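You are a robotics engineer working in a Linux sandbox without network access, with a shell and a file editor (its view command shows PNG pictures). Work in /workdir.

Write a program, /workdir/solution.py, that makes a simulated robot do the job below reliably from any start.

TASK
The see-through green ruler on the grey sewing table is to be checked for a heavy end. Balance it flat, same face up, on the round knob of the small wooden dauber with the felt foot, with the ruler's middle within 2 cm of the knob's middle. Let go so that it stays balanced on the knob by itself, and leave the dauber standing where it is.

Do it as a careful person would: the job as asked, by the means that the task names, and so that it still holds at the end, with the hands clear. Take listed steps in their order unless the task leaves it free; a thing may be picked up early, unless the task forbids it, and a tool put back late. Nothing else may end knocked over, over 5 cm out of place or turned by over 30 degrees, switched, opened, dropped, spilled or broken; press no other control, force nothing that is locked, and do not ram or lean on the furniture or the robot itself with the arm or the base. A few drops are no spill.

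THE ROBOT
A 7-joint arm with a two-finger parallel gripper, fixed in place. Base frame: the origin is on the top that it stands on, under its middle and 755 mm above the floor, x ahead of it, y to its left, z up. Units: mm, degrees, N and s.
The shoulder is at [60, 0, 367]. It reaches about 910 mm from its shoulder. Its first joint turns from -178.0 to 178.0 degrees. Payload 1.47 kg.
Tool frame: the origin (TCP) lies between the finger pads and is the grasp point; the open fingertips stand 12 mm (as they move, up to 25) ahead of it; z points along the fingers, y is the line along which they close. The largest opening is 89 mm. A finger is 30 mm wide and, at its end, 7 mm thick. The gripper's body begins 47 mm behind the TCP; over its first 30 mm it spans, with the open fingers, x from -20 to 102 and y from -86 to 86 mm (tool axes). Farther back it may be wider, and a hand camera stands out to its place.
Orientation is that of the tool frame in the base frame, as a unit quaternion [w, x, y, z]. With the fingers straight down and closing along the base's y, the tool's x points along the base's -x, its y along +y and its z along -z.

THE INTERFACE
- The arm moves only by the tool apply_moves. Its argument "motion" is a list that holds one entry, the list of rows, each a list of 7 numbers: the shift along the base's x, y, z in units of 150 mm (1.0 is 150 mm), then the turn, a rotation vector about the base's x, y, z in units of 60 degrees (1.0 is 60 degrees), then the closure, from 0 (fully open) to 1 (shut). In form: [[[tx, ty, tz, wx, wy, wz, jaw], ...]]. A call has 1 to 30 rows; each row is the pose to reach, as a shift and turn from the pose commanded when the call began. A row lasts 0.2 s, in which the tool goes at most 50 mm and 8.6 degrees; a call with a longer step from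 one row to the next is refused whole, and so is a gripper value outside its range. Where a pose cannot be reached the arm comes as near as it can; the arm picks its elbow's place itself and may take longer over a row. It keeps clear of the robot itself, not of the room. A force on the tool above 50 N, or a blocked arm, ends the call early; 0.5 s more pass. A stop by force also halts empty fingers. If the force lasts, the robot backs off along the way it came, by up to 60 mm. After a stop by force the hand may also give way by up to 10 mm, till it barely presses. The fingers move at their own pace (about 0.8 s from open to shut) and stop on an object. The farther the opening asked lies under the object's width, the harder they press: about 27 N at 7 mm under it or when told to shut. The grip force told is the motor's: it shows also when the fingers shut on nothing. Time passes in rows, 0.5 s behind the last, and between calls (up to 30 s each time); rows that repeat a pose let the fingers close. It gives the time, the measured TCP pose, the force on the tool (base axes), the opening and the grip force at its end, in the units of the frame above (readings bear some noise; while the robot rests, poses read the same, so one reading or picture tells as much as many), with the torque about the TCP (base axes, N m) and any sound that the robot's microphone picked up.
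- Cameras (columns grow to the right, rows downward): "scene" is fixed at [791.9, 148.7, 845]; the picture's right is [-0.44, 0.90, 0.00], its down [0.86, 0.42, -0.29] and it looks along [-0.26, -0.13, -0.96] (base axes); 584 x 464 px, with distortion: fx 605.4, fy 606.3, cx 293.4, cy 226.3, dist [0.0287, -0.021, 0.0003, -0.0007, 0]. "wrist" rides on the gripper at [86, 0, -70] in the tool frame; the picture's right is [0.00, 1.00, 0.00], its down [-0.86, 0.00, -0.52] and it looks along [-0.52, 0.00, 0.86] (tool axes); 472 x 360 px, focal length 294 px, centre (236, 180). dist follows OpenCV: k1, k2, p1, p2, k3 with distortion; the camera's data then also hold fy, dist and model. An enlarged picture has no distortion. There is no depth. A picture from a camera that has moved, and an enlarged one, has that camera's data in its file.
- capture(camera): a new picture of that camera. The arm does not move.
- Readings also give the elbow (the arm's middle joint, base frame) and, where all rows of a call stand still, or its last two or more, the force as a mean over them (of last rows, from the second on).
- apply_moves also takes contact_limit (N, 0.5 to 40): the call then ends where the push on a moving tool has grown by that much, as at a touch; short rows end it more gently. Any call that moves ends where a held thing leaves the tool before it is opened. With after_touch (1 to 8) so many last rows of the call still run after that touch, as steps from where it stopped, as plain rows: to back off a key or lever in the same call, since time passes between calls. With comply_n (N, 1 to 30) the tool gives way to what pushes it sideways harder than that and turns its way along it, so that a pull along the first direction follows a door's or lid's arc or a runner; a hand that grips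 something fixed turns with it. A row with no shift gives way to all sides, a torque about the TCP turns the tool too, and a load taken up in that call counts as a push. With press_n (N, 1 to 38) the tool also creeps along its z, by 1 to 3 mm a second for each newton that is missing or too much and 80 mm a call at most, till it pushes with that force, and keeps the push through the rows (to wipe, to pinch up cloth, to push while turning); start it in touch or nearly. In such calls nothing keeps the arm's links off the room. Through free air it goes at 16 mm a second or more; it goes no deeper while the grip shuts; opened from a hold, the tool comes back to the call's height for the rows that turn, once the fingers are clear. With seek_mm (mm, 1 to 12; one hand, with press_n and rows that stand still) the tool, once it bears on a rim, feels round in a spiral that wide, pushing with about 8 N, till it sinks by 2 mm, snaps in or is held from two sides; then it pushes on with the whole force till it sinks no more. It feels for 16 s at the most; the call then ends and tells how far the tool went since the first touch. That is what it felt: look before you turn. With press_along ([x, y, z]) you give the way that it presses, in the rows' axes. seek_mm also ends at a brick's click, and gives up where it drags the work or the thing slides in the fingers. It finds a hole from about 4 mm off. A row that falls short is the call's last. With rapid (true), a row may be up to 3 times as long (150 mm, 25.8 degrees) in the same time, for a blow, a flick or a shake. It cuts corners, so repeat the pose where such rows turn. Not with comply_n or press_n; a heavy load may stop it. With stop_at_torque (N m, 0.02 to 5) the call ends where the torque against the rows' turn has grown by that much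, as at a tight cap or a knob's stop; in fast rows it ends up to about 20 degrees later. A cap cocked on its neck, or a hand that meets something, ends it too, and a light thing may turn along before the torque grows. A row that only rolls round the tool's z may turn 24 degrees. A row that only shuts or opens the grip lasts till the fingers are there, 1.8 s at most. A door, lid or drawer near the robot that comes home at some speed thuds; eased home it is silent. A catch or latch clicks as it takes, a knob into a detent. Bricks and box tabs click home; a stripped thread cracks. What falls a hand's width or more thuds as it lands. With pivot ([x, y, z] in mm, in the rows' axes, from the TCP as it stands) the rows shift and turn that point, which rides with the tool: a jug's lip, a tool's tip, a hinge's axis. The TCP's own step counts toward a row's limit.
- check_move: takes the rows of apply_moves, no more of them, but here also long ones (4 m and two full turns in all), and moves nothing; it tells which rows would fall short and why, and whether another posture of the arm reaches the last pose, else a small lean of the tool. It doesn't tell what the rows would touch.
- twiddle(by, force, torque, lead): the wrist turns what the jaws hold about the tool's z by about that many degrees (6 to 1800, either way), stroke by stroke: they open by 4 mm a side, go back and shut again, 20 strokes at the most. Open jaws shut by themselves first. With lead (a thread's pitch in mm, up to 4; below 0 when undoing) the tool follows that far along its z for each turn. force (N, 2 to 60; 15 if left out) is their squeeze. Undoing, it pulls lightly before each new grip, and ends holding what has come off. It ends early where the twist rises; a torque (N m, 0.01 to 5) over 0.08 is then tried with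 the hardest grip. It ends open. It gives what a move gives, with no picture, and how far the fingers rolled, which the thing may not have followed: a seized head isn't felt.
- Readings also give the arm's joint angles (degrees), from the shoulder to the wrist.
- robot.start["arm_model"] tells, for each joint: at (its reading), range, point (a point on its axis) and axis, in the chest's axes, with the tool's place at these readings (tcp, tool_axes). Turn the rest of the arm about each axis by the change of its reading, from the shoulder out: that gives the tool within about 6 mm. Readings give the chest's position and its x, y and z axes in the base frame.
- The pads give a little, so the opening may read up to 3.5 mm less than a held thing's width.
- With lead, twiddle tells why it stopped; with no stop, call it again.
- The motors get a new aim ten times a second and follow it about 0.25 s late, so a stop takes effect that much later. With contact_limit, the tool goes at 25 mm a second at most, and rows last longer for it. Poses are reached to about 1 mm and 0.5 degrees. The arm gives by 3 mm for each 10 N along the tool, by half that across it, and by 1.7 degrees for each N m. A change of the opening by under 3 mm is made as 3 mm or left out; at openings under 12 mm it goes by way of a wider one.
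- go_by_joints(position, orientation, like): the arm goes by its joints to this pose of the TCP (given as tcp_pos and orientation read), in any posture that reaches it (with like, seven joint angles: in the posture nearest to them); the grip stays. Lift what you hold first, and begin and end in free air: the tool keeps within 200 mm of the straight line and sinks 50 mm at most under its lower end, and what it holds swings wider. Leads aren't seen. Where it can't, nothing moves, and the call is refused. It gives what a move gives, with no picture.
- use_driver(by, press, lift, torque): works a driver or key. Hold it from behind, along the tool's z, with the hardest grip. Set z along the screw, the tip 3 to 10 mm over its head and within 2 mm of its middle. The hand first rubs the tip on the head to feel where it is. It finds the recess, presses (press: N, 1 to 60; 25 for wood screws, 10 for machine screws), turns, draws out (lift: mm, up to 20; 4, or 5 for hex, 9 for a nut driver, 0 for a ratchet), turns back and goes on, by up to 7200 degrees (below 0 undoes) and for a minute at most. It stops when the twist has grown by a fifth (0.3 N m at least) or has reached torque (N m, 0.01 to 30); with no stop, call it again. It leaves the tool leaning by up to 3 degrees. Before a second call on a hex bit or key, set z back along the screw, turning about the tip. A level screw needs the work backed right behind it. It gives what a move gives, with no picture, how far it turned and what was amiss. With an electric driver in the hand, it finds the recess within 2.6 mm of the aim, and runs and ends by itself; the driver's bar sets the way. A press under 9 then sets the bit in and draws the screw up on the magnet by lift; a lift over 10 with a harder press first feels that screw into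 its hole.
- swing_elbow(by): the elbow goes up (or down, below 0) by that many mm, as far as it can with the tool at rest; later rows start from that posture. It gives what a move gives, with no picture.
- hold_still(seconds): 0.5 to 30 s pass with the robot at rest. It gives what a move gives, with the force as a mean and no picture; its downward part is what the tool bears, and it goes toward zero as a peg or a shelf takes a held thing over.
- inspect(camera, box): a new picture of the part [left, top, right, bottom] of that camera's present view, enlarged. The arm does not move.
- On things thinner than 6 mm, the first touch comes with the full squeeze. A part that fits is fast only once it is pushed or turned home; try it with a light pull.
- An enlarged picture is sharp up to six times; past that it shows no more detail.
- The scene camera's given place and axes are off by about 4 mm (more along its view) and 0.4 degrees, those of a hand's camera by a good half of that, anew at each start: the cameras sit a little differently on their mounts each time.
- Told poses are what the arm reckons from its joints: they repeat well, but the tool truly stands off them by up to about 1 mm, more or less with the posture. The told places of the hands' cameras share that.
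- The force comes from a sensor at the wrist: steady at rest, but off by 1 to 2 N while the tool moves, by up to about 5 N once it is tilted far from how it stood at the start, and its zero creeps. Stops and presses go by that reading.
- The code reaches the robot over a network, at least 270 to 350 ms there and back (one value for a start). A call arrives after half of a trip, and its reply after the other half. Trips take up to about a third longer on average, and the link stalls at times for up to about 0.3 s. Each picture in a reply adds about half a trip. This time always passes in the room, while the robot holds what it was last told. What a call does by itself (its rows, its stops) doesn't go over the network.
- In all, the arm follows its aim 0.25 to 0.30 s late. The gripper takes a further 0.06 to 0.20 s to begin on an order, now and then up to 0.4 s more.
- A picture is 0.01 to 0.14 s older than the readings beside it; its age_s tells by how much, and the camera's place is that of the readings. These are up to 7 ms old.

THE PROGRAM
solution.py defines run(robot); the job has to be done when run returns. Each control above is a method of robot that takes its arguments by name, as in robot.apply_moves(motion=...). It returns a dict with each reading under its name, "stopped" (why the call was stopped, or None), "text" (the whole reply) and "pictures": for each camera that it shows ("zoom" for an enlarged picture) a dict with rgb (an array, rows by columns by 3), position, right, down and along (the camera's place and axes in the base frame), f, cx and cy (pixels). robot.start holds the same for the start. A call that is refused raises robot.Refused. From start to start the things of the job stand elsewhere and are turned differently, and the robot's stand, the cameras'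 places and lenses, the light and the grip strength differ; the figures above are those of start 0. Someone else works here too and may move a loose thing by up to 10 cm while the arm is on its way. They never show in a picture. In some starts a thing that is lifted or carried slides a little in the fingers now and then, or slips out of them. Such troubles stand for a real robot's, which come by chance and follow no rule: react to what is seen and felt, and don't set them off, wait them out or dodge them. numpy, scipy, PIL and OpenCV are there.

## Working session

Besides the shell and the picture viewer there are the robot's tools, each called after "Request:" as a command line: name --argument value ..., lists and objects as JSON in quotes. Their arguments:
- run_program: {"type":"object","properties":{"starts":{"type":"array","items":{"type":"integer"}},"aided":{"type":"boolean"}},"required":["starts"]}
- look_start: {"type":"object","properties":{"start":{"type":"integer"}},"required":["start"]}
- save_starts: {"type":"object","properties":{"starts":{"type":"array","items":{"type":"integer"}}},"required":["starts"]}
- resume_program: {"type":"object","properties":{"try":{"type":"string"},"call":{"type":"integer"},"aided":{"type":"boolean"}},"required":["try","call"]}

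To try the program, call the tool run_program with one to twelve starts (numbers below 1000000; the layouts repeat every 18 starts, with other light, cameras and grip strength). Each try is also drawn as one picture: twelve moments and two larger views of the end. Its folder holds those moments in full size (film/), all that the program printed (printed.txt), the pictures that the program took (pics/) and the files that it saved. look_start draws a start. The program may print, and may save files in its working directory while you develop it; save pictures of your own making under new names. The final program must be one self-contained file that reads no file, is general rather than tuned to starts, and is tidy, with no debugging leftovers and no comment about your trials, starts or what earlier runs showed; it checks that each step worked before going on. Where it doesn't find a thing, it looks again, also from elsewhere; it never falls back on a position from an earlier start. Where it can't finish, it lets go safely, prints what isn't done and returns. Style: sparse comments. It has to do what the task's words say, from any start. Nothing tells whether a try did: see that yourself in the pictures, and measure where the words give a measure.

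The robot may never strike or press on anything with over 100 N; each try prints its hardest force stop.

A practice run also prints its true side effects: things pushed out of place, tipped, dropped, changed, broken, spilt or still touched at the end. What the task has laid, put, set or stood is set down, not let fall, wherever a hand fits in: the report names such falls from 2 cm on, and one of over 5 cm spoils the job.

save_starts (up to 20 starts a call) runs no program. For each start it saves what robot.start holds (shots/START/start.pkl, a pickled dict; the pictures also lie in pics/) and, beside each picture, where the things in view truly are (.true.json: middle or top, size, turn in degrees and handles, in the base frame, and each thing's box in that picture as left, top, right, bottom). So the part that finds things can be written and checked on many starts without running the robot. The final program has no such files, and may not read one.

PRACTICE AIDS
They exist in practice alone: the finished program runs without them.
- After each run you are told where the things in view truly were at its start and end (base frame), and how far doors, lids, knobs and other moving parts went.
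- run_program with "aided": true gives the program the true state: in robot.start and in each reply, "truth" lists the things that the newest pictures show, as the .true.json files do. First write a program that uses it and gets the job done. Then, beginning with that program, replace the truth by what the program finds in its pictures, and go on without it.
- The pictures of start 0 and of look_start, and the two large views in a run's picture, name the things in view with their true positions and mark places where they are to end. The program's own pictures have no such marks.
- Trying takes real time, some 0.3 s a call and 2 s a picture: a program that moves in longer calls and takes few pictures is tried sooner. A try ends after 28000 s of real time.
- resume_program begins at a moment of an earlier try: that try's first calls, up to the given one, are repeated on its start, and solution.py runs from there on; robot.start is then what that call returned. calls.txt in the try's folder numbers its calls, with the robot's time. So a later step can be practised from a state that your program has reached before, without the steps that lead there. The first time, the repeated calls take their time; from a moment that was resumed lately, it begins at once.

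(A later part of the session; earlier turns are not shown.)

```bash
cd /workdir && ls && wc -l src.py && cat src.py
```

```text
body2.py
body3.py
brief.sh
build.py
col.py
common.py
crop.png
dbg.py
exp_aided1.py
exp_flip.py
k2.py
k3.py
kin.py
lib0.py
lib1.py
logs.sh
m_scene0.png
m_scene1.png
m_scene2.png
m_wrist0.png
m_wrist1.png
m_wrist2.png
mont.py
pics
prof.py
rect.py
runs
shots
show.py
show2.py
solution.py
src.py
src_v1.py
start0
t_print.py
t_scene.py
t_wrist.py
tri.py
v.png
v1.png
vis.py
756 src.py
"""Balance the green ruler on the knob of the wooden dauber. Units: mm, degrees, N."""
from collections import namedtuple

import cv2
import numpy as np
from scipy.ndimage import map_coordinates
from scipy.optimize import least_squares
from scipy.spatial.transform import Rotation
from scipy.stats import theilslopes

LENGTH, WIDTH, THICK = 200.0, 50.0, 4.0
KNOB, FOOT = 62.0, 22.0
DAUBER = [(11, 22), (20, 22), (21, 8.5), (36, 8.5), (50, 15), (56, 14), (62, 9.5)]  # height, radius

TIP = np.array([-15.0, 0.0, 23.0])  # lowest corner of the leaning fingers, tool frame
LEAN = 25.0
OPEN, NEAR, GRIP = 0.0, 0.27, 0.56
HOVER, CARRY, GAP = 115.0, 15.0, 6.0
ELBOW = np.array([300.0, 200.0, 500.0])  # to the left, away from the quilting frame's handles
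UP = np.array([0.0, 0.0, 1.0])
def log(*a):  #D
    with open('log.txt', 'a') as f:  #D
        print(*[np.round(x, 1) if isinstance(x, (np.ndarray, float, list)) else x for x in a], file=f)  #D


class Trouble(Exception):
    """A step did not work and may be tried again."""


class Stuck(Exception):
    """The job cannot be finished."""


def unit(heading):
    return np.array([np.cos(np.radians(heading)), np.sin(np.radians(heading)), 0.0])


def turn(order, *angles):
    return Rotation.from_euler(order, np.squeeze(angles), degrees=True).as_matrix()


def tool(heading, lean=LEAN):
    """Tool axes with the camera's side towards the heading and the fingers leaning that way."""
    return turn('ZY', heading + 180, lean + 180)


def heading_of(tool_axes):
    return np.degrees(np.arctan2(tool_axes[0, 1], -tool_axes[1, 1]))


def apart(a, b):
    return np.linalg.norm((a - b)[:2])


def at_height(point, z):
    return np.array([point[0], point[1], z])


class Ruler(namedtuple('Ruler', 'centre axes')):
    """The ruler's pose; x runs along it and z is its upper normal."""

    @property
    def heading(self):
        return np.degrees(np.arctan2(self.axes[1, 0], self.axes[0, 0])) % 180

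    @property
    def tilt(self):
        return np.degrees(np.arccos(min(1.0, self.axes[2, 2])))

    def gap_to(self, point):
        local = (point - self.centre) @ turn('z', self.heading)
        return np.linalg.norm(np.maximum(abs(local[:2]) - (LENGTH / 2, WIDTH / 2), 0))


class Lane(namedtuple('Lane', 'edge heading room')):
    """The free strip of table along its near edge."""

    def inset(self, points):
        return (points - self.edge) @ unit(self.heading - 90)

    def station(self, point):
        return (point - self.edge) @ unit(self.heading)

    def point(self, station):
        inset = np.clip(self.room - WIDTH / 2 - 21, 35, 55)
        return self.edge + station * unit(self.heading) + inset * unit(self.heading - 90)


class View:
    """A picture with its camera and its white-balanced colour maps."""

    def __init__(self, picture):
        self.eye = np.array(picture['position'], float)
        self.axes = np.array([picture[k] for k in ('right', 'down', 'along')], float)
        self.lens = np.array([[picture['f'], 0, picture['cx'] - 0.5],
                              [0, picture.get('fy', picture['f']), picture['cy'] - 0.5],
                              [0, 0, 1]])
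        self.dist = np.array(picture.get('dist', np.zeros(5)), float)
        rgb = cv2.GaussianBlur(np.asarray(picture['rgb'], np.float32), (0, 0), 0.8) + 4
        self.light = rgb.mean(axis=2)
        red, yellow = np.log(rgb[..., 0] / rgb[..., 1]), np.log(rgb[..., 1] / rgb[..., 2])
        pale = (abs(red) < 0.18) & (abs(yellow) < 0.14) & (self.light > 70) & (self.light < 235)
        count, bins, _ = np.histogram2d(red[pale], yellow[pale], 40, [[-0.2, 0.2]] * 2)
        i, j = np.unravel_index(cv2.GaussianBlur(count, (0, 0), 1.5).argmax(), count.shape)
        self.red, self.yellow = red - bins[i] - 0.005, yellow - bins[j] - 0.005
        self.tint = rgb[..., 1] * (1 - np.exp(-self.yellow))
        lit = self.light > 45
        self.green = lit & (self.yellow > 0.3) & (self.red < 0.05)
        self.wood = lit & (abs(self.yellow - 0.35) < 0.12) & (abs(self.red - 0.25) < 0.12)
        self.grey = (abs(self.yellow) < 0.09) & (abs(self.red) < 0.08)
        self.grey &= self.light > 0.5 * np.median(self.light[pale] if pale.any() else 255)

    def pixels(self, points):
        local = (np.reshape(points, (-1, 3)) - self.eye) @ self.axes.T
        local = np.clip(local / np.maximum(local[:, 2:], 1.0), -1.5, 1.5)
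        local[:, 2] = 1
        uv = cv2.projectPoints(local, np.zeros(3), np.zeros(3), self.lens, self.dist)[0]
        return uv.reshape(np.shape(points)[:-1] + (2,))

    def rays(self, uv):
        flat = cv2.undistortPoints(np.array(uv, float).reshape(-1, 1, 2), self.lens, self.dist)
        return np.c_[flat[:, 0], np.ones(len(flat))] @ self.axes

    def on_level(self, uv, z):
        rays = self.rays(uv)
        return self.eye + rays * (z - self.eye[2]) / np.minimum(rays[:, 2:], -0.05)

    def bare(self, points):
        """Which of these points show the table or the ruler on it."""
        mask = (self.grey | self.green).astype(np.uint8)
        mask = cv2.morphologyEx(mask, cv2.MORPH_CLOSE, np.ones((5, 5), np.uint8))
        return sample(mask, self.pixels(points)) > 0.5


def sample(image, uv):
    return map_coordinates(image, [uv[..., 1], uv[..., 0]], output=float, order=1, cval=np.nan)


def blobs(mask, least):
    mask = cv2.morphologyEx(mask.astype(np.uint8), cv2.MORPH_OPEN, np.ones((3, 3), np.uint8))
    mask = cv2.morphologyEx(mask, cv2.MORPH_CLOSE, np.ones((5, 5), np.uint8))
    found = cv2.findContours(mask, cv2.RETR_EXTERNAL, cv2.CHAIN_APPROX_NONE)[0]
    found = sorted(found, key=cv2.contourArea, reverse=True)
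    return [c[:, 0] for c in found if cv2.contourArea(c) > least]


def ruler_outline():
    """Points and outward normals: 20 on each long side, then 10 on each end."""
    along, across = np.linspace(-95, 95, 20), np.linspace(-20, 20, 10)
    sides = [(x, s * WIDTH / 2, 0, 0, s, 0) for s in (1, -1) for x in along]
    ends = [(s * LENGTH / 2, y, 0, s, 0, 0) for s in (1, -1) for y in across]
    return np.hsplit(np.array(sides + ends), 2)


def face_pixels(view, ruler):
    x, y = np.mgrid[-94:95, -21:22]
    return view.pixels(ruler.centre + np.dstack([x, y, np.full(x.shape, THICK / 2)]) @ ruler.axes.T)


def green_edges(view, uv, outward, span):
    """Where the green ends along each probe; gives the pixels and which probes found one."""
    probes = uv[:, None] + np.arange(-span, span, 0.5)[:, None] * outward[:, None]
    yellow, tint, light = (sample(m, probes) for m in (view.yellow, view.tint, view.light))
    glare = (yellow > 0.1) & (light > 150)
    border = ((yellow > 0.3) | glare)[:, :-6] & (light[:, 6:] > 50)
    border &= yellow[:, :-6] - yellow[:, 6:] > 0.06
    drop = np.where(border, tint[:, :-6] - tint[:, 6:], 0)
    found = drop.max(axis=1) > 12
    drop = drop[found]
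    weight = np.maximum(drop - 0.7 * drop.max(axis=1, keepdims=True), 0)
    weight *= abs(np.arange(drop.shape[1]) - drop.argmax(axis=1)[:, None]) < 5
    weight /= weight.sum(axis=1, keepdims=True)
    return (probes[found, 3:-3] * weight[..., None]).sum(axis=1), found


def fit_ruler(view, guess):
    """Pull the ruler's outline onto the colour edges; gives the pose and which points fit."""
    points, normals = ruler_outline()
    pixel = np.linalg.norm(guess.centre - view.eye) / view.lens[0, 0]
    level = np.where(pixel < np.array([1.1, 0.6]), 0.3, 4.0)  # from afar, pitch and roll hardly show

    def pose(x):
        return Ruler(guess.centre + x[:3], turn('ZYX', guess.heading + x[3], x[4], x[5]))

    def misfit(x, rays, use):
        ruler = pose(x)
        eye, local = (view.eye - ruler.centre) @ ruler.axes, rays @ ruler.axes
        slope = local / local[:, 2:]
        off = ((eye - eye[2] * slope - points[use]) * normals[use]).sum(axis=1)
        off -= THICK / 2 * abs((slope * normals[use]).sum(axis=1))
        return np.r_[off / pixel, 0.02 * x[:3], level * x[4:]]

    x = np.zeros(6)
    for span in (max(14 / pixel, 8), 8, 5):
        centre, axes = pose(x)
        uv = view.pixels(centre + points @ axes.T)
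        outward = view.pixels(centre + (points + normals) @ axes.T) - uv
        outward /= np.linalg.norm(outward, axis=1, keepdims=True) + 1e-9
        edges, use = green_edges(view, uv, outward, span)
        if use.sum() < 15:
            return guess, np.zeros_like(use)
        fit = least_squares(misfit, x, args=(view.rays(edges), use), loss='soft_l1', f_scale=0.7)
        x = fit.x
    use[use] = abs(fit.fun[:len(edges)]) < 2.0
    return pose(x), use


def ruler_guesses(view):
    level = view.eye[2] - 300
    for blob in blobs(view.green, 400)[:2]:
        flat = view.on_level(blob, level)[:, :2].astype(np.float32)
        middle, (long, wide), angle = cv2.minAreaRect(flat)
        if long < wide:
            long, wide, angle = wide, long, angle + 90
        for scale in (WIDTH / wide, min(1.2 * WIDTH / wide, LENGTH / long)):
            centre = view.eye + (np.r_[middle, level] - view.eye) * scale
            hidden = (LENGTH - long * scale) / 2
            for shift in (0,) if abs(hidden) < 8 else (-hidden, hidden):
                yield Ruler(centre + shift * unit(angle), turn('z', angle))


def find_ruler(view, expected=None):
    """The ruler's pose, if both long sides and at least one end are seen."""
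    best, best_score = None, 0
    for guess in ([expected] if expected else []) + list(ruler_guesses(view)):
        ruler, fits = fit_ruler(view, guess)
        sides, ends = fits[:40].reshape(2, -1).sum(axis=1), fits[40:].reshape(2, -1).sum(axis=1)
        face = face_pixels(view, ruler)
        lit = sample(view.light, face) > 50
        if sides.min() < 6 or ends.max() < 5 or not lit.any():
            continue
        filled = (sample(view.tint, face)[lit] > 15).mean()
        if filled > 0.85 and fits.sum() * filled ** 4 > best_score:
            best, best_score = ruler, fits.sum() * filled ** 4
            find_ruler.info = (sides, ends, round(float(filled), 2))  #D
    return best


def shows_print(view, ruler):
    light = np.nan_to_num(sample(view.light, face_pixels(view, ruler))).astype(np.float32)
    ground = cv2.morphologyEx(light, cv2.MORPH_CLOSE, np.ones((9, 9), np.uint8))
    seen = cv2.erode((ground > 50).astype(np.uint8), np.ones((5, 5), np.uint8)) > 0
    log('      print', np.percentile(1 - light[seen] / ground[seen], 97) * 1000)  #D
    return (light[seen] < 0.915 * ground[seen]).sum() > 0.03 * seen.sum()


def dauber_shape(view, foot):
    ring = np.array([unit(a) for a in range(0, 360, 12)])
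    rings = [view.pixels(foot + height * UP + radius * ring) for height, radius in DAUBER]
    shape = np.zeros(view.light.shape, np.uint8)
    for pair in zip(rings, rings[1:]):
        hull = cv2.convexHull(np.round(np.vstack(pair) * 16).astype(np.int32))
        cv2.fillConvexPoly(shape, hull, 1, shift=4)
    return shape


def fit_dauber(view, foot):
    """Slide the dauber's silhouette onto the wood colour; gives its foot and the overlap."""
    shown = ~view.green & (view.light > 45)

    def overlap(place):
        shape = dauber_shape(view, place)
        inside, near = shape > 0, cv2.dilate(shape, np.ones((9, 9), np.uint8)) > 0
        union = ((inside & shown) | (near & view.wood)).sum()
        return (inside & view.wood).sum() / max(union, 0.6 * inside.sum(), 1)

    score = overlap(foot)
    for step in (8, 4, 2, 1, 0.5):
        for _ in range(6):
            places = [foot + step * unit(a) for a in (0, 90, 180, 270)]
            scores = [overlap(place) for place in places]
            if max(scores) <= score:
                break
            foot, score = places[np.argmax(scores)], max(scores)
    return foot, score


def find_dauber(view, table):
    """The middle of the dauber's foot: wood of its shape that stands upright on bare table."""
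    best, best_score = None, 0.68
    for blob in blobs(view.wood, 150)[:12]:
        flat = view.on_level(blob, table + KNOB / 2)[:, :2].astype(np.float32)
        middle, size, _ = cv2.minAreaRect(flat)
        foot = np.r_[middle, table]
        around = view.bare([foot + r * unit(a) for a in range(0, 360, 10) for r in (40, 55)])
        if min(size) < 25 or max(size) > 110 or around.mean() < 0.35:
            continue
        foot, score = fit_dauber(view, foot)
        if score > best_score:
            best, best_score = foot, score
            find_dauber.info = round(float(score), 2)  #D
    return best


def find_lane(view, dauber):
    """The table's near edge beside the dauber, and how much of the table is free along it."""
    y, x = np.mgrid[-240:80:2, -260:20:2]
    bare = view.bare(dauber + np.dstack([x, y, 0 * x])).astype(np.uint8)
    bare = cv2.morphologyEx(bare, cv2.MORPH_OPEN, np.ones((9, 9), np.uint8))
    rows = bare.any(axis=1) & (bare[:, 0] == 0)
    if rows.sum() < 40:
        return None
    along, across = y[rows, 0], x[0, bare[rows].argmax(axis=1)]
    slope, offset = theilslopes(across, along, method='joint')[:2]
    if np.median(abs(across - offset - slope * along)) > 4:
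        return None
    lane = Lane(dauber + (offset, 0, 0), 90 - np.degrees(np.arctan(slope)), 0)
    for room in range(20, 110, 2):
        line = np.outer(np.arange(-200, 60, 2), unit(lane.heading)) + room * unit(lane.heading - 90)
        if (~view.bare(lane.edge + line)).sum() > 5:
            break
    return lane._replace(room=room)


class Arm:
    """Moves the fingers' tip corner, and keeps the newest readings."""

    def __init__(self, robot):
        self.robot, self.state = robot, robot.start
        self.jaw, self.grip_width = OPEN, None
        self.model = robot.start['arm_model']
        self.chest = np.array(robot.start['chest position'], float)

    @property
    def axes(self):
        return Rotation.from_quat(np.roll(self.state['orientation'], -1)).as_matrix()

    @property
    def tip(self):
        return self.state['tcp_pos'] + self.axes @ TIP

    @property
    def holding(self):
        return self.grip_width is not None and abs(self.state['gripper_width'] - self.grip_width) < 1.5

    def forward(self, angles):
        spin, shift, joints = np.eye(3), self.chest, []
        for angle, at, point, axis in zip(angles, *(self.model[k] for k in ('at', 'point', 'axis'))):
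            joints.append(spin @ point + shift)
            spin = spin @ cv2.Rodrigues(np.radians(angle - at) * np.array(axis, float))[0]
            shift = joints[-1] - spin @ point
        return spin @ self.model['tcp'] + shift, spin @ np.transpose(self.model['tool_axes']), joints

    def posture(self, tip, axes):
< truncated lines 388-496 >
... scene = View(self.robot.start['pictures']['scene'])
        self.leave_start()
        ruler = find_ruler(scene) or self.search()
        self.table = ruler.centre[2] - THICK / 2
        dauber = find_dauber(scene, self.table)
        spots = [] if dauber is None else [dauber - (80, 100, 0), dauber - (110, 60, 0)]
        for spot in spots + [(620, 200), (620, 0)]:
            arm.swing(at_height(spot, self.table + 200), tool(80))
            view = arm.look()
            self.dauber = find_dauber(view, self.table)
            self.lane = None if self.dauber is None else find_lane(view, self.dauber)
            if self.lane:
                log('survey', self.dauber, find_dauber.info, self.lane, 'ruler', ruler.centre)  #D
                return ruler
        raise Stuck('the dauber was not found')

    def leave_start(self):
        """Rise above the quilting frame's handles and come out over the table on the left."""
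        arm = self.arm
        x, y, _ = arm.tip
        for way in ((x + 15, y), (max(x + 15, 575), y), (575, max(y, 100))):
            if np.linalg.norm(at_height(way, 357) - arm.tip) > 5:
                arm.move(at_height(way, 357))

    def sight(self, view, expected=None):
        ruler = find_ruler(view, expected)
        log('sight', *((ruler.centre, ruler.heading, ruler.tilt, *find_ruler.info) if ruler else ['none']))  #D
        if ruler and (self.table is None or -30 < ruler.centre[2] - self.table < 100):
            return ruler
        return None

    def search(self):
        """Look for the ruler from high along the table, with both cameras."""
        for y in (100, 280, -60, -200):
            self.arm.swing(np.array([640.0, y, 250]), tool(0))
            ruler = self.sight(self.arm.look()) or self.sight(self.arm.look('scene'))
            if ruler:
                return ruler
        raise Stuck('it is not to be seen on the table')

    def glance(self):
        return self.sight(self.arm.look()) or self.search()

    def inspect(self, ruler):
        """Look at the ruler from straight above, following it if it is not where it was."""
        arm = self.arm
        for _ in range(5):
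            tip, axes = self.grip_pose(ruler) if self.can_grip(ruler) else self.slide_pose(ruler)
            arm.swing(tip + HOVER * UP, axes)
            self.view = arm.look()
            seen = self.sight(self.view, ruler)
            if seen and apart(seen.centre, ruler.centre) < 30:
                if self.printed is None:
                    self.printed = shows_print(self.view, seen)
                    self.table = seen.centre[2] - THICK / 2
                return seen
            ruler = seen or self.search()
        raise Trouble('the ruler cannot be seen clearly')

    def on_knob(self, ruler):
        return ruler.centre[2] > self.table + KNOB - 10 and ruler.tilt < 4

    def lying(self, centre, heading):
        return Ruler(at_height(centre, self.table + THICK / 2), turn('z', heading))

    def in_lane(self, station):
        return self.lying(self.lane.point(station), self.lane.heading)

    def beside_dauber(self):
        heading = self.lane.heading - 12
        return self.lying(self.dauber - 45 * unit(heading) + 70 * unit(heading + 90), heading)

    def first_station(self):
        """The lane's start: as far to the right as the ruler can be gripped with ease."""
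        for station in range(-350, -200, 15):
            if self.arm.spare(*self.grip_pose(self.in_lane(station))) > 12:
                return station
        return -200

    def grip_place(self, ruler):
        station = self.lane.station(ruler.centre)
        if station > -130:
            return self.beside_dauber()
        return self.in_lane(np.clip(station, self.first_station(), -200))

    def grip_pose(self, ruler, lead=0.0):
        return ruler.centre + lead * unit(ruler.heading), tool(ruler.heading)

    def can_grip(self, ruler):
        ahead, aside, _ = (self.dauber - ruler.centre) @ turn('z', ruler.heading)
        clear = np.hypot(ahead, aside) > 110 or (ahead > 15 and aside < -57)
        entry = self.in_lane(self.lane.station(ruler.centre))
        return (clear and ruler.tilt < 4 and abs(ruler.heading - self.lane.heading) < 45
                and self.arm.spare(*self.grip_pose(ruler)) > 0
                and self.arm.spare(*self.grip_pose(entry)) > -5)

    def fingers_fit(self, ruler):
        """Whether the table is bare under both open fingers, which thicken upwards."""
        flanks = [(x - z / 2, side * y, z - THICK / 2) for x in range(0, 33, 4) for side in (1, -1)
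                  for y, z in ((34, 0), (42, 0), (48, 13), (53, 26))]
        spots = ruler.centre + np.array(flanks) @ turn('z', ruler.heading).T
        taken = ~self.view.bare(spots) & (self.lane.inset(self.view.on_level(
            self.view.pixels(spots), self.table)) > 8)
        log('      fingers', taken.sum())  #D
        return taken.sum() < 3

    def slide_pose(self, ruler):
        """Both fingertips on the ruler's face; on the robot's right, near its left end."""
        along = ruler.axes[:, 0] * np.sign(ruler.axes[:, 0] @ unit(ruler.heading))
        lead, skew = (50, -18) if ruler.centre[1] < -60 else (0, 0)
        if ruler.tilt > 4:
            lead = -50 * np.sign(along[2])
        tip = ruler.centre + lead * along + 5 * unit(ruler.heading + 90) + THICK / 2 * UP
        for lean, least in ((LEAN, 0), (LEAN + 12, -14)):
            axes = tool(ruler.heading - 90 + skew, lean)
            if self.arm.spare(tip, axes) > least:
                return tip, axes
        raise Stuck('it lies out of reach')

    def come_down(self, ruler, tip, axes):
        """Bring the fingers just over the ruler and see that it still lies there."""
        arm = self.arm
        if np.linalg.norm(arm.axes - axes) > 0.3 or apart(arm.tip, tip) > 40:
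            arm.swing(tip + HOVER * UP, axes)
        arm.reach(tip + 50 * UP, axes, jaw=NEAR)
        self.blocked = True
        arm.reach(tip + 12 * UP, axes, step=5, contact_limit=3)
        self.blocked = False
        seen = self.sight(arm.look(), ruler)
        if not seen or apart(seen.centre, ruler.centre) > 8 or abs(seen.heading - ruler.heading) > 5:
            raise Trouble('the ruler has moved')
        return seen

    def slide(self, ruler, places):
        """Draw the ruler over the table, under light pressure, through these places."""
        arm = self.arm
        least = min(FOOT, ruler.gap_to(self.dauber)) - 8
        for start, end in zip([ruler] + places, places):
            for share in np.linspace(0, 1, 20):
                passing = self.lying(start.centre + share * (end.centre - start.centre),
                                     start.heading + share * (end.heading - start.heading))
                if passing.gap_to(self.dauber) < least:
                    raise Stuck('it lies behind the dauber')
        tip, axes = self.slide_pose(ruler)
        log('SLIDE to', *[(p.centre.round().tolist(), round(p.heading)) for p in places])  #D
        self.come_down(ruler, tip, axes)
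        if not arm.feel_down(tip[2] - 12):
            raise Trouble('the ruler was not felt')
        for place in places:
            spin = turn('z', place.heading - ruler.heading)
            arm.move(at_height(place.centre + spin @ (tip - ruler.centre), arm.tip[2]), spin @ axes,
                     step=12, rest=1, press_n=6, press_along=[0, 0, -1])

    def grip(self, ruler, lead=0.0):
        """Pinch the ruler across its width, with the fingertips just clear of the table."""
        arm = self.arm
        log('GRIP')  #D
        ruler = self.come_down(ruler, *self.grip_pose(ruler, lead))
        self.table = ruler.centre[2] - THICK / 2
        tip, axes = self.grip_pose(ruler, lead)
        arm.reach(at_height(tip, arm.tip[2]), axes, step=10)
        if arm.feel_down(self.table - 12) and arm.tip[2] < self.table + 6:
            arm.move(arm.tip + 2.2 * UP, rest=1)
            arm.close()
        self.blocked = not arm.holding
        if self.blocked:
            raise Trouble('the fingers did not get hold of the ruler')
        self.touched = arm.tip[2]

    def bring(self, tip, axes, step=20.0):
        if not (self.arm.move(tip, axes, step=step) and self.arm.holding):
            raise Trouble('the ruler left the fingers')

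    def in_hand(self):
        """See how the ruler sits in the fingers."""
        arm = self.arm
        self.view = arm.look()
        centre = arm.tip + (self.table + THICK / 2 - self.touched) * UP
        ruler = find_ruler(self.view, Ruler(centre, turn('z', heading_of(arm.axes))))
        log('in hand', *((ruler.centre - centre, ruler.heading, ruler.tilt, *find_ruler.info) if ruler else ['none']))  #D
        if not ruler or np.linalg.norm(ruler.centre - centre) > 12 or ruler.tilt > 8:
            raise Trouble('the ruler sits badly in the fingers')
        return ruler

    def carry(self):
        """Take the ruler along the lane, low over the table, to the dauber's near side."""
        arm, lane = self.arm, self.lane
        height = self.touched + (CARRY if lane.room > WIDTH + 22 else KNOB + 20)
        self.bring(at_height(arm.tip, height), arm.axes)
        self.in_hand()
        places = [self.beside_dauber()]
        start, end = lane.station(arm.tip), lane.station(places[0].centre)
        if start < end - 30:
            places = [self.in_lane(start), self.in_lane(end)] + places
        for place in places:
            self.bring(at_height(place.centre, height), tool(place.heading))
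        self.in_hand()

    def level_over(self, ruler, centre, heading):
        """The tool's pose that has the held ruler level with its middle at this point."""
        arm = self.arm
        spin = (turn('z', heading - heading_of(arm.axes))
                @ Rotation.align_vectors([UP], [ruler.axes[:, 2]])[0].as_matrix())
        tip = centre + spin @ (arm.tip - ruler.centre)
        return at_height(tip, max(tip[2], self.touched + KNOB + GAP - 2)), spin @ arm.axes

    def heading_at_knob(self):
        for heading in self.lane.heading - np.arange(12, 70, 6):
            if self.arm.spare(at_height(self.dauber, self.table + KNOB + GAP), tool(heading)) > -2:
                return heading
        raise Stuck('the dauber is out of reach')

    def place(self):
        arm = self.arm
        heading = self.heading_at_knob()
        self.bring(at_height(arm.tip, self.touched + KNOB + GAP), arm.axes)
        ruler = self.in_hand()
        dauber, overlap = fit_dauber(self.view, at_height(self.dauber, self.table))
        log('PLACE', dauber, overlap * 100, heading)  #D
        if overlap < 0.7:
            raise Trouble('the dauber is not where it was')
        self.dauber = dauber
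        over = dauber + (KNOB + GAP + THICK / 2) * UP
        # The ruler comes in sideways: dropped off-centre lengthwise, it would shoot off the table.
        tip, axes = self.level_over(ruler, over, heading)
        self.bring(tip + 54 * unit(heading + 90), axes)
        if HOOK: HOOK(self, tip, axes, heading)  #D
        self.bring(tip, axes)
        ruler = self.in_hand()
        if apart(ruler.centre, over) > 2 or ruler.tilt > 2:
            self.bring(*self.level_over(ruler, over, heading), step=5)
        for _ in range(3):
            felt = arm.feel_down(self.touched + KNOB - 4, 1.5)
            ruler = self.in_hand()
            if ruler.centre[2] < over[2] - GAP + 2.5:
                break
        log('set', felt, ruler.centre - over + GAP * UP, arm.tip[2] - self.touched)  #D
        if not felt or apart(ruler.centre, over) > 6:
            raise Trouble('the ruler does not rest on the knob')
        arm.move(jaw=NEAR, rest=4)
        arm.move(jaw=OPEN, rest=2)

    def turn_over(self, ruler):
        """Stand the ruler up by one end in the open part of the lane, and lay it down the other way."""
        arm, lane = self.arm, self.lane
        hold = LENGTH / 2 - 12
        spot = self.in_lane(self.first_station() + hold - 15)
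        if self.blocked or apart(ruler.centre, spot.centre) > 20 or abs(ruler.heading - spot.heading) > 6:
            station = lane.station(ruler.centre)
            return self.slide(ruler, [self.in_lane(station), spot] if station > -200 else [spot])
        self.grip(ruler, -hold)
        log('TURN OVER')  #D
        start, ahead, span = arm.tip, unit(lane.heading), hold + LENGTH / 2
        poses = []
        for angle in np.arange(4, 177, 4):
            rise, run = span * np.sin(np.radians(angle)), -span * np.cos(np.radians(angle))
            # Up to the vertical the hand turns with the ruler; past it, the ruler pivots in the pads.
            lean = np.interp(angle, [0, 108, 172], [LEAN, LEAN - 108, 5])
            lift = np.interp(angle, [0, 20, 96, 112], [0, 5, 5, 0])
            shift = max(run, 0) - 60 * min(angle / 90, 1)
            poses.append((start + shift * ahead + (rise + lift) * UP, tool(lane.heading, lean)))
        if HOOK2: return HOOK2(self, poses)  #D
        if arm.follow(poses):
            arm.move(jaw=NEAR, rest=3)

    def finish(self, ruler):
        self.robot.hold_still(seconds=2)
        view = self.arm.look()
        still = self.sight(view, ruler)
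        if not still or not self.on_knob(still) or apart(still.centre, ruler.centre) > 10:
            raise Trouble('the ruler did not stay on the knob')
        off = apart(still.centre, self.dauber)
        if off > 20 or shows_print(view, still) != self.printed:
            raise Stuck('it lies on the knob, but off its middle or on its other face')
        print(f'Done: the ruler balances on the knob, {off:.0f} mm off its middle.')

    def let_go(self):
        """Set down whatever is held, on the table beside the dauber, and lift the open hand."""
        arm = self.arm
        if arm.holding and apart(arm.tip, self.dauber) < 65 and arm.tip[2] > self.touched + KNOB - 8:
            place, height = self.beside_dauber(), self.touched + KNOB + GAP
            arm.move(at_height(arm.tip, height))
            arm.move(at_height(self.dauber + 54 * unit(heading_of(arm.axes) + 90), height), step=20)
            if arm.holding:
                arm.move(at_height(place.centre, height), tool(place.heading), step=20)
        if arm.holding:
            arm.move(at_height(arm.tip, self.touched + 1), step=5, contact_limit=4)
            arm.move(jaw=NEAR, rest=3)
        if self.table is not None and arm.tip[2] < self.table + KNOB + HOVER - 20:
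            height = self.table + HOVER + (KNOB if arm.tip[2] > self.table + 40 else 0)
            if not arm.move(at_height(arm.tip, height), step=25):
                arm.move(at_height(arm.tip, height), step=25)
        if arm.jaw > OPEN:
            arm.move(jaw=OPEN)


def run(robot):
    job = Job(robot)
    try:
        job.run()
    except (Stuck, Trouble, robot.Refused) as reason:
        job.let_go()
        print(f'Not done: the ruler is not balanced on the dauber as asked; {reason}.')
HOOK = HOOK2 = None  #D
```

```bash
cd /workdir && cat exp_flip.py build.py brief.sh
```

```text
def _h2(job, poses):
    arm = job.arm
    for k in range(0, len(poses), 4):
        ok = arm.follow(poses[k:k + 4])
        r = job.robot.capture(camera='scene')
        t = [t for t in r.get('truth', []) if 'ruler' in t['name']]
        log('   angle', 4 * (k + 4), t and (t[0]['centre'], t[0]['yaw'], t[0]['tilt'], t[0]['foot_top_z']))
        if not ok: return
    arm.move(jaw=NEAR, rest=3)
HOOK2 = _h2
_adv = Job.advance
def adv(self, ruler):
    if not hasattr(self, 'n'): self.n = 0
    face = shows_print(self.view, ruler)
    if self.n == 0 and face: self.printed = False
    if self.n == 0 and not face: self.n = 1; self.printed = True
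    if self.n == 1 and face: raise Stuck('experiment over')
    self.k = getattr(self, 'k', 0) + 1
    if self.k > 8: raise Stuck('experiment too long')
    _adv(self, ruler)
Job.advance = adv
import sys,re
src=open(sys.argv[2] if len(sys.argv)>2 else 'src.py').read()
if len(sys.argv)>1 and sys.argv[1]=='final':
    src=''.join(l for l in src.splitlines(True) if not l.rstrip().endswith('#D'))
open('solution.py','w').write(src)
compile(src,'solution.py','exec')
#!/bin/bash
for d in $(ls -d runs/$1*/); do echo "== $d"; grep -v -E '^   (move|swing)|^      |^in hand \[ ?-?[0-1]\.[0-9]? +-?[0-1]\.[0-9]? +-?[0-1]\.[0-9]? ?\] [0-9.]+ [01]\.|^survey|^PICK' $d/log.txt | sed -E 's/Lane\(edge=array\(\[([0-9]+)[^)]*\), heading=np.float64\(([0-9.]{4})[0-9]*\), /edge \1 \2 /' | cut -c1-${2:-110}; done
```

```bash
cd /workdir && sed -n 343,500p src.py
```

```text
    def posture(self, tip, axes):
        """Joint angles with the elbow to the left, and the mm to spare in reach and at the elbow."""
        def misfit(angles):
            tcp, spin, joints = self.forward(angles)
            twist = Rotation.from_matrix(spin @ axes.T).as_rotvec()
            return np.r_[tcp + axes @ TIP - tip, 300 * twist, 0.02 * (joints[3] - ELBOW)]

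        low, high = np.transpose(self.model['range'])
        first = np.clip([25, 75, -50, 70, 70, 55, -45 - heading_of(axes)], low + 6, high - 6)
        fit = least_squares(misfit, first, bounds=(low + 5, high - 5), ftol=1e-5)
        joints = self.forward(fit.x)[2]
        reach = 633 - np.linalg.norm(joints[4] - joints[1]) - 5 * np.linalg.norm(fit.fun[:6])
        return fit.x, min(reach, (joints[3][1] - 25) / 2)

    def spare(self, tip, axes):
        return self.posture(tip, axes)[1]

    def swing(self, tip, axes):
        """Go by the joints, so that the elbow ends on the left."""
        angles = self.posture(tip, axes)[0]
        quat = np.roll(Rotation.from_matrix(axes).as_quat(), 1)
        self.state = self.robot.go_by_joints(position=(tip - axes @ TIP).tolist(),
                                             orientation=quat.tolist(), like=angles.tolist())
        self.note('swing', tip)  #D
        if np.linalg.norm(self.tip - tip) > 10:
            raise Trouble('the arm did not get where it was sent')

    def follow(self, poses, **options):
        """Pass through these poses, a row each; tells whether the move ran to its end."""
        for first in range(0, len(poses), 30):
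            rows = []
            for tip, axes in poses[first:first + 30]:
                shift = tip - axes @ TIP - self.state['tcp_pos']
                spin = Rotation.from_matrix(axes @ self.axes.T).as_rotvec(degrees=True)
                rows.append(np.r_[shift / 150, spin / 60, self.jaw].tolist())
            self.state = self.robot.apply_moves(motion=[rows], **options)
            self.note('move', tip)  #D
            if self.state['stopped']:
                return False
        return True

    def move(self, tip=None, axes=None, jaw=None, step=35.0, rest=0, **options):
        """Go in a straight line; tells whether the move ran to its end."""
        self.jaw = self.jaw if jaw is None else jaw
        if self.jaw < GRIP:
            self.grip_width = None
        shift = np.zeros(3) if tip is None else tip - self.tip
        spin = np.zeros(3) if axes is None else Rotation.from_matrix(axes @ self.axes.T).as_rotvec()
        count = int(max(np.linalg.norm(shift), 300 * np.linalg.norm(spin)) / step) + 1
        shares = np.minimum(np.arange(1, count + rest + 1) / count, 1)
        return self.follow([(self.tip + s * shift, cv2.Rodrigues(s * spin)[0] @ self.axes)
                            for s in shares], **options)

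    def reach(self, tip, axes=None, **options):
        if not self.move(tip, axes, **options) or np.linalg.norm(self.tip - tip) > 8:
            raise Trouble('the hand met something on its way')

    def feel_down(self, lowest, limit=2.0):
        """Sink until something is touched; tells whether anything was."""
        return not self.move(at_height(self.tip, lowest), step=1.0, contact_limit=limit)

    def close(self):
        self.move(jaw=GRIP, rest=3)
        width = self.state['gripper_width']
        self.grip_width = width if abs(width - WIDTH) < 4 else None

    def look(self, camera='wrist'):
        return View(self.robot.capture(camera=camera)['pictures'][camera])
    def note(self, tag, tip):  #D
        s = self.state  #D
        log('  ', tag, s['t'], tip, 'err', self.tip - tip, 'F', s['wrist_force'], 'w', s['gripper_width'], 'el', np.round(s['elbow']), 'q', np.round(s['joint angles']), str(s['stopped'])[:50] if s['stopped'] else '', s.get('sound') or '')  #D


class Job:
    def __init__(self, robot):
        self.robot, self.arm = robot, Arm(robot)
        self.table = None  # the table's height as the wrist camera sees it
        self.touched = None  # and as the fingers felt it
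        self.dauber = self.lane = self.view = None
        self.printed = None  # whether the print lay up at the start
        self.blocked = False  # whether the last grip failed

    def run(self):
        ruler = self.get_bearings()
        for _ in range(40):
            try:
                ruler = ruler or self.glance()
                if self.on_knob(ruler):
                    return self.finish(ruler)
                self.advance(self.inspect(ruler))
            except (Trouble, self.robot.Refused) as trouble:
                log('TROUBLE', str(trouble)[:200])  #D
            ruler = None
            self.let_go()
        raise Stuck('it would not stay in the fingers or on the knob')

    def advance(self, ruler):
        if shows_print(self.view, ruler) != self.printed and ruler.tilt < 4:
            self.turn_over(ruler)
        elif self.blocked or not self.can_grip(ruler) or not self.fingers_fit(ruler):
            self.slide(ruler, [self.grip_place(ruler)])
        else:
            self.grip(ruler)
            self.carry()
            self.place()

    def get_bearings(self):
        """Find the ruler, the dauber and the lane between them."""
        arm = self.arm
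        scene = View(self.robot.start['pictures']['scene'])
        self.leave_start()
        ruler = find_ruler(scene) or self.search()
        self.table = ruler.centre[2] - THICK / 2
        dauber = find_dauber(scene, self.table)
        spots = [] if dauber is None else [dauber - (80, 100, 0), dauber - (110, 60, 0)]
        for spot in spots + [(620, 200), (620, 0)]:
            arm.swing(at_height(spot, self.table + 200), tool(80))
            view = arm.look()
            self.dauber = find_dauber(view, self.table)
            self.lane = None if self.dauber is None else find_lane(view, self.dauber)
            if self.lane:
                log('survey', self.dauber, find_dauber.info, self.lane, 'ruler', ruler.centre)  #D
                return ruler
        raise Stuck('the dauber was not found')

    def leave_start(self):
        """Rise above the quilting frame's handles and come out over the table on the left."""
        arm = self.arm
        x, y, _ = arm.tip
        for way in ((x + 15, y), (max(x + 15, 575), y), (575, max(y, 100))):
            if np.linalg.norm(at_height(way, 357) - arm.tip) > 5:
                arm.move(at_height(way, 357))

    def sight(self, view, expected=None):
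        ruler = find_ruler(view, expected)
        log('sight', *((ruler.centre, ruler.heading, ruler.tilt, *find_ruler.info) if ruler else ['none']))  #D
        if ruler and (self.table is None or -30 < ruler.centre[2] - self.table < 100):
            return ruler
        return None

    def search(self):
        """Look for the ruler from high along the table, with both cameras."""
        for y in (100, 280, -60, -200):
            self.arm.swing(np.array([640.0, y, 250]), tool(0))
            ruler = self.sight(self.arm.look()) or self.sight(self.arm.look('scene'))
            if ruler:
                return ruler
        raise Stuck('it is not to be seen on the table')

    def glance(self):
        return self.sight(self.arm.look()) or self.search()

    def inspect(self, ruler):
        """Look at the ruler from straight above, following it if it is not where it was."""
        arm = self.arm
        for _ in range(5):
            tip, axes = self.grip_pose(ruler) if self.can_grip(ruler) else self.slide_pose(ruler)
```

Request:
run_program --starts '[0,5]' --aided true

```text
start 0: the program ran to its end; ended at 154 s after 80 calls; force stops 0; side effects: none; picture: runs/016_start0/film.png
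truly, at the start (base frame, mm): quilting ruler middle [680.0, -95.0, -33.0], turned -98.0 degrees; felt dauber middle [730.0, 250.0, -4.0], turned -90.0 degrees; power adapter middle [820.0, -90.0, -20.0], turned -80.0 degrees
truly, at the end (base frame, mm): quilting ruler middle [680.0, -95.0, -33.0], turned -98.0 degrees; felt dauber middle [730.0, 250.0, -4.0], turned -90.0 degrees; power adapter middle [820.0, -90.0, -20.0], turned -80.0 degrees; rolled floral fabric middle [900.0, -50.0, -10.0], turned -42.0 degrees; pattern booklet middle [900.0, -80.0, -33.0], turned -82.0 degrees; magnetic pin dish middle [750.0, 160.0, -22.0], turned -90.0 degrees; adapter lead middle [962.0, -242.0, -32.0]
Not done: the ruler is not balanced on the dauber as asked; experiment too long.

start 5: the program ran to its end; ended at 116 s after 71 calls; force stops 0; side effects: none; picture: runs/016_start5/film.png
truly, at the start (base frame, mm): quilting ruler middle [692.0, -90.0, -33.0], turned -98.0 degrees; felt dauber middle [780.0, 250.0, -4.0], turned -90.0 degrees
truly, at the end (base frame, mm): quilting ruler middle [692.0, -90.0, -33.0], turned -98.0 degrees; felt dauber middle [780.0, 250.0, -4.0], turned -90.0 degrees; power adapter middle [870.0, -90.0, -20.0], turned -80.0 degrees; magnetic pin dish middle [800.0, 160.0, -22.0], turned -90.0 degrees; rolled floral fabric middle [950.0, -50.0, -10.0], turned -42.0 degrees; pattern booklet middle [950.0, -80.0, -33.0], turned -82.0 degrees; thread spool middle [970.0, 200.0, 58.0], turned 25.0 degrees; clip tin middle [960.0, 250.0, 0.0], turned -78.0 degrees
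truly, parts that move: quilting frame back left clamp tab turns from 0 (shut) to 70 (open) degrees: -0 at the start, -0 to -0 on the way, -0 at the end
Not done: the ruler is not balanced on the dauber as asked; experiment too long.
```

```bash
cd /workdir && cut -c1-200 runs/016_start0/log.txt | head -70
```

```text
   move 1.6 [ 521.5 -120.9  357. ] err [-0.3  0.4  0.5] F [-0.2 -0.1  0. ] w 88.7 el [ 95. -10. 662.] q [-15.  -3.  -0. 112.   0.  71. 165.]  
   move 2.9 [ 575.  -120.9  357. ] err [ 0.7 -0.1 -0.2] F [-0.1 -0.3  0. ] w 88.7 el [146. -21. 651.] q [-14.   7.   0. 100.  -0.  73. 166.]  
   move 5.5 [575. 100. 357.] err [-0.7 -0.1 -0.4] F [ 0.1 -0.3 -0.3] w 88.7 el [132. 107. 635.] q [ 80.  22. -80. 100.  22.  76. 175.]  
   swing 13.2 [648.4 149.8 158.1] err [ 0.1 -0.2 -0.2] F [-0.3 -0.3 -0.2] w 88.7 el [241. 186. 512.] q [  56.   56.  -68.   97.   81.   77. -115.]  
survey [728.8 249.2 -41.9] 0.9 Lane(edge=array([614.78637695, 249.22367859, -41.90172877]), heading=np.float64(90.0), room=84) ruler [677.8 -95.4 -39.9]
   swing 16.5 [677.8 -95.4  75.1] err [-0.5 -0.3 -0.7] F [-0.5 -0.6 -0.7] w 88.7 el [342.  57. 443.] q [  21.   70.  -61.   78.   82.   85. -134.]  
sight [679.2 -96.3 -34.2] 82.0 0.5 [20 20] [10 10] 1.0
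      print 195.42155
      print 195.42155
      print 195.42155
SLIDE to ([653.0, -13.0, -34.0], 90)
   swing 21.2 [681.2 -46.1  82.4] err [-0.3  0.   0.1] F [ 0.1 -0.1 -0.2] w 88.7 el [272. 168. 492.] q [ 47.  59. -53. 105.  73.  26. -20.]  
   move 22.5 [681.2 -46.1  17.4] err [ 1.1  0.  -0.5] F [-0.3  0.1 -0.3] w 64.8 el [295. 159. 457.] q [ 42.  65. -45. 100.  78.  21. -23.]  
   move 25.0 [681.2 -46.1 -20.6] err [-1.1 -0.1  0.2] F [-0.2 -0.6 -0.2] w 64.8 el [305. 156. 433.] q [ 39.  70. -42.  97.  83.  19. -26.]  
sight none
TROUBLE the ruler has moved
   move 27.6 [680.1 -46.2  78.8] err [ 0.   0.4 -0.6] F [-0.1 -0.3 -0.6] w 64.8 el [273. 166. 491.] q [ 47.  59. -52. 105.  72.  26. -19.]  
   move 29.1 [680.1 -45.8  78.2] err [-0.1 -0.4  0.6] F [ 0.  -0.2 -0.4] w 88.7 el [273. 166. 492.] q [ 47.  59. -52. 105.  72.  26. -19.]  
sight [678.3 -92.3 -35. ] 82.2 0.7 [20 20] [10 10] 1.0
   swing 33.6 [678.3 -92.3  80. ] err [ 0.3  0.2 -0.2] F [-0.2 -0.6 -0.1] w 88.7 el [341.  59. 446.] q [  21.   70.  -62.   79.   82.   85. -134.]  
sight [678.8 -96.2 -34.4] 82.0 0.6 [20 20] [10 10] 1.0
      print 205.67636
      print 205.67636
SLIDE to ([653.0, -13.0, -34.0], 90)
   swing 38.2 [680.8 -46.   82.1] err [-0.2 -0.2 -0.3] F [-0.1  0.  -0.6] w 88.7 el [272. 168. 491.] q [ 47.  59. -53. 105.  72.  26. -19.]  
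   move 39.5 [680.8 -46.   17.1] err [0.2 0.2 0.6] F [-0.1 -0.2 -0.5] w 64.8 el [294. 160. 458.] q [ 42.  65. -45. 101.  78.  21. -23.]  
   move 42.0 [680.8 -46.  -20.9] err [-0.4 -0.9 -0.9] F [-0.2 -0.3 -0.1] w 64.8 el [306. 155. 433.] q [ 39.  70. -42.  97.  82.  18. -26.]  
sight none
TROUBLE the ruler has moved
   move 44.9 [680.4 -46.9  78.8] err [0.1 1.  1.1] F [-0.1 -0.1 -0.6] w 64.8 el [274. 163. 495.] q [ 46.  58. -52. 105.  72.  26. -19.]  
   move 46.4 [680.5 -45.9  79.9] err [ 0.2 -0.2 -0.5] F [-0.2 -0.2 -0.5] w 88.7 el [274. 163. 494.] q [ 46.  58. -52. 105.  72.  26. -19.]  
sight [678.3 -92.4 -34.9] 82.1 0.6 [20 20] [10 10] 1.0
   swing 50.8 [678.3 -92.4  80.1] err [-0.7  0.1 -0.4] F [-0.2 -0.5 -0.2] w 88.7 el [341.  60. 446.] q [  22.   70.  -62.   79.   82.   85. -134.]  
sight [679.1 -96.2 -34.2] 82.0 0.6 [20 20] [10 10] 1.0
      print 195.0055
      print 195.0055
SLIDE to ([653.0, -13.0, -34.0], 90)
   swing 55.4 [681.1 -46.   82.2] err [-0.7  0.5 -0. ] F [-0.3 -0.1 -0.5] w 88.7 el [272. 168. 492.] q [ 47.  59. -53. 105.  72.  26. -19.]  
   move 56.7 [681.1 -46.   17.2] err [ 0.8 -0.7  0.1] F [ 0.1 -0.1 -0.5] w 64.8 el [295. 158. 458.] q [ 41.  65. -45. 100.  78.  21. -24.]  
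   move 59.2 [681.1 -46.  -20.8] err [-0.2 -0.2  0.1] F [-0.3  0.  -0.4] w 64.8 el [305. 155. 433.] q [ 39.  70. -42.  97.  83.  19. -26.]  
sight none
TROUBLE the ruler has moved
   move 61.6 [680.9 -46.2  78.8] err [-0.6  0.5 -0.6] F [ 0.  -0.2 -0.6] w 64.8 el [274. 166. 492.] q [ 47.  59. -52. 105.  72.  26. -20.]  
   move 63.1 [680.3 -45.7  78.2] err [ 0.3 -0.1  0.1] F [ 0.  -0.2 -0.5] w 88.7 el [274. 166. 491.] q [ 47.  59. -52. 105.  72.  26. -20.]  
sight [678.3 -92.6 -34.9] 82.2 0.5 [20 20] [10 10] 1.0
   swing 67.7 [678.3 -92.6  80.1] err [-0.1 -0.7 -0.2] F [-0.5 -0.4 -0.5] w 88.7 el [341.  59. 445.] q [  21.   70.  -62.   79.   82.   85. -134.]  
sight [678.9 -96.3 -34.4] 82.0 0.5 [20 20] [10 10] 1.0
      print 204.82277
      print 204.82277
SLIDE to ([653.0, -13.0, -34.0], 90)
   swing 72.4 [680.9 -46.1  82.1] err [-0.3 -0.   0.5] F [ 0.1 -0.2 -0.7] w 88.7 el [272. 169. 491.] q [ 48.  59. -53. 105.  72.  26. -19.]  
   move 73.7 [680.9 -46.1  17.1] err [ 0.6 -0.1 -0.2] F [-0.1 -0.3 -0.1] w 64.8 el [295. 158. 459.] q [ 41.  65. -44. 100.  79.  21. -24.]  
   move 76.2 [680.9 -46.1 -20.9] err [-0.6 -0.2 -0.6] F [-0.1 -0.7 -0.4] w 64.8 el [305. 156. 432.] q [ 39.  70. -42.  97.  84.  19. -27.]  
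sight none
TROUBLE the ruler has moved
   move 78.8 [680.3 -46.3  78.8] err [-0.3  0.7  0.3] F [ 0.  -0.6 -0.2] w 64.8 el [273. 167. 491.] q [ 47.  59. -52. 105.  72.  26. -20.]  
   move 80.3 [680.1 -45.5  79.1] err [ 0.1 -0.6  0.2] F [-0.1 -0.2 -0.5] w 88.7 el [273. 167. 492.] q [ 47.  59. -52. 105.  72.  26. -20.]  
sight [678.5 -92.8 -34.8] 82.2 0.6 [20 20] [10 10] 1.0
   swing 84.8 [678.5 -92.8  80.2] err [ 0.2 -0.6  0.1] F [-0.2 -0.5 -0.5] w 88.7 el [341.  60. 445.] q [  21.   70.  -62.   79.   82.   85. -134.]  
sight [679.1 -96.1 -34.3] 82.0 0.5 [20 20] [10 10] 1.0
      print 178.62714
      print 178.62714
SLIDE to ([653.0, -13.0, -34.0], 90)
   swing 89.3 [681.1 -45.9  82.3] err [-0.6 -0.1  0. ] F [-0.4 -0.2 -0.4] w 88.7 el [271. 169. 491.] q [ 48.  59. -53. 105.  72.  27. -19.]  
   move 90.6 [681.1 -45.9  17.3] err [ 1.  -0.2  0.2] F [ 0.4 -0.3 -0.1] w 64.8 el [295. 158. 458.] q [ 41.  65. -45. 100.  79.  21. -24.]  
   move 93.1 [681.1 -45.9 -20.7] err [-0.3  0.4 -0.5] F [ 0.5  0.  -0.8] w 64.8 el [305. 156. 432.] q [ 39.  70. -42.  97.  83.  19. -26.]  
sight none
TROUBLE the ruler has moved
   move 95.8 [680.7 -45.5  78.8] err [-1.4  0.1 -0.1] F [-0.2 -0.3 -0.5] w 64.8 el [273. 166. 493.] q [ 47.  58. -52. 105.  72.  26. -19.]  
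   move 97.3 [679.3 -45.4  78.7] err [ 1.4  0.3 -0.1] F [-0.3 -0.3 -0.8] w 88.7 el [273. 166. 492.] q [ 47.  59. -52. 105.  72.  26. -19.]  
```

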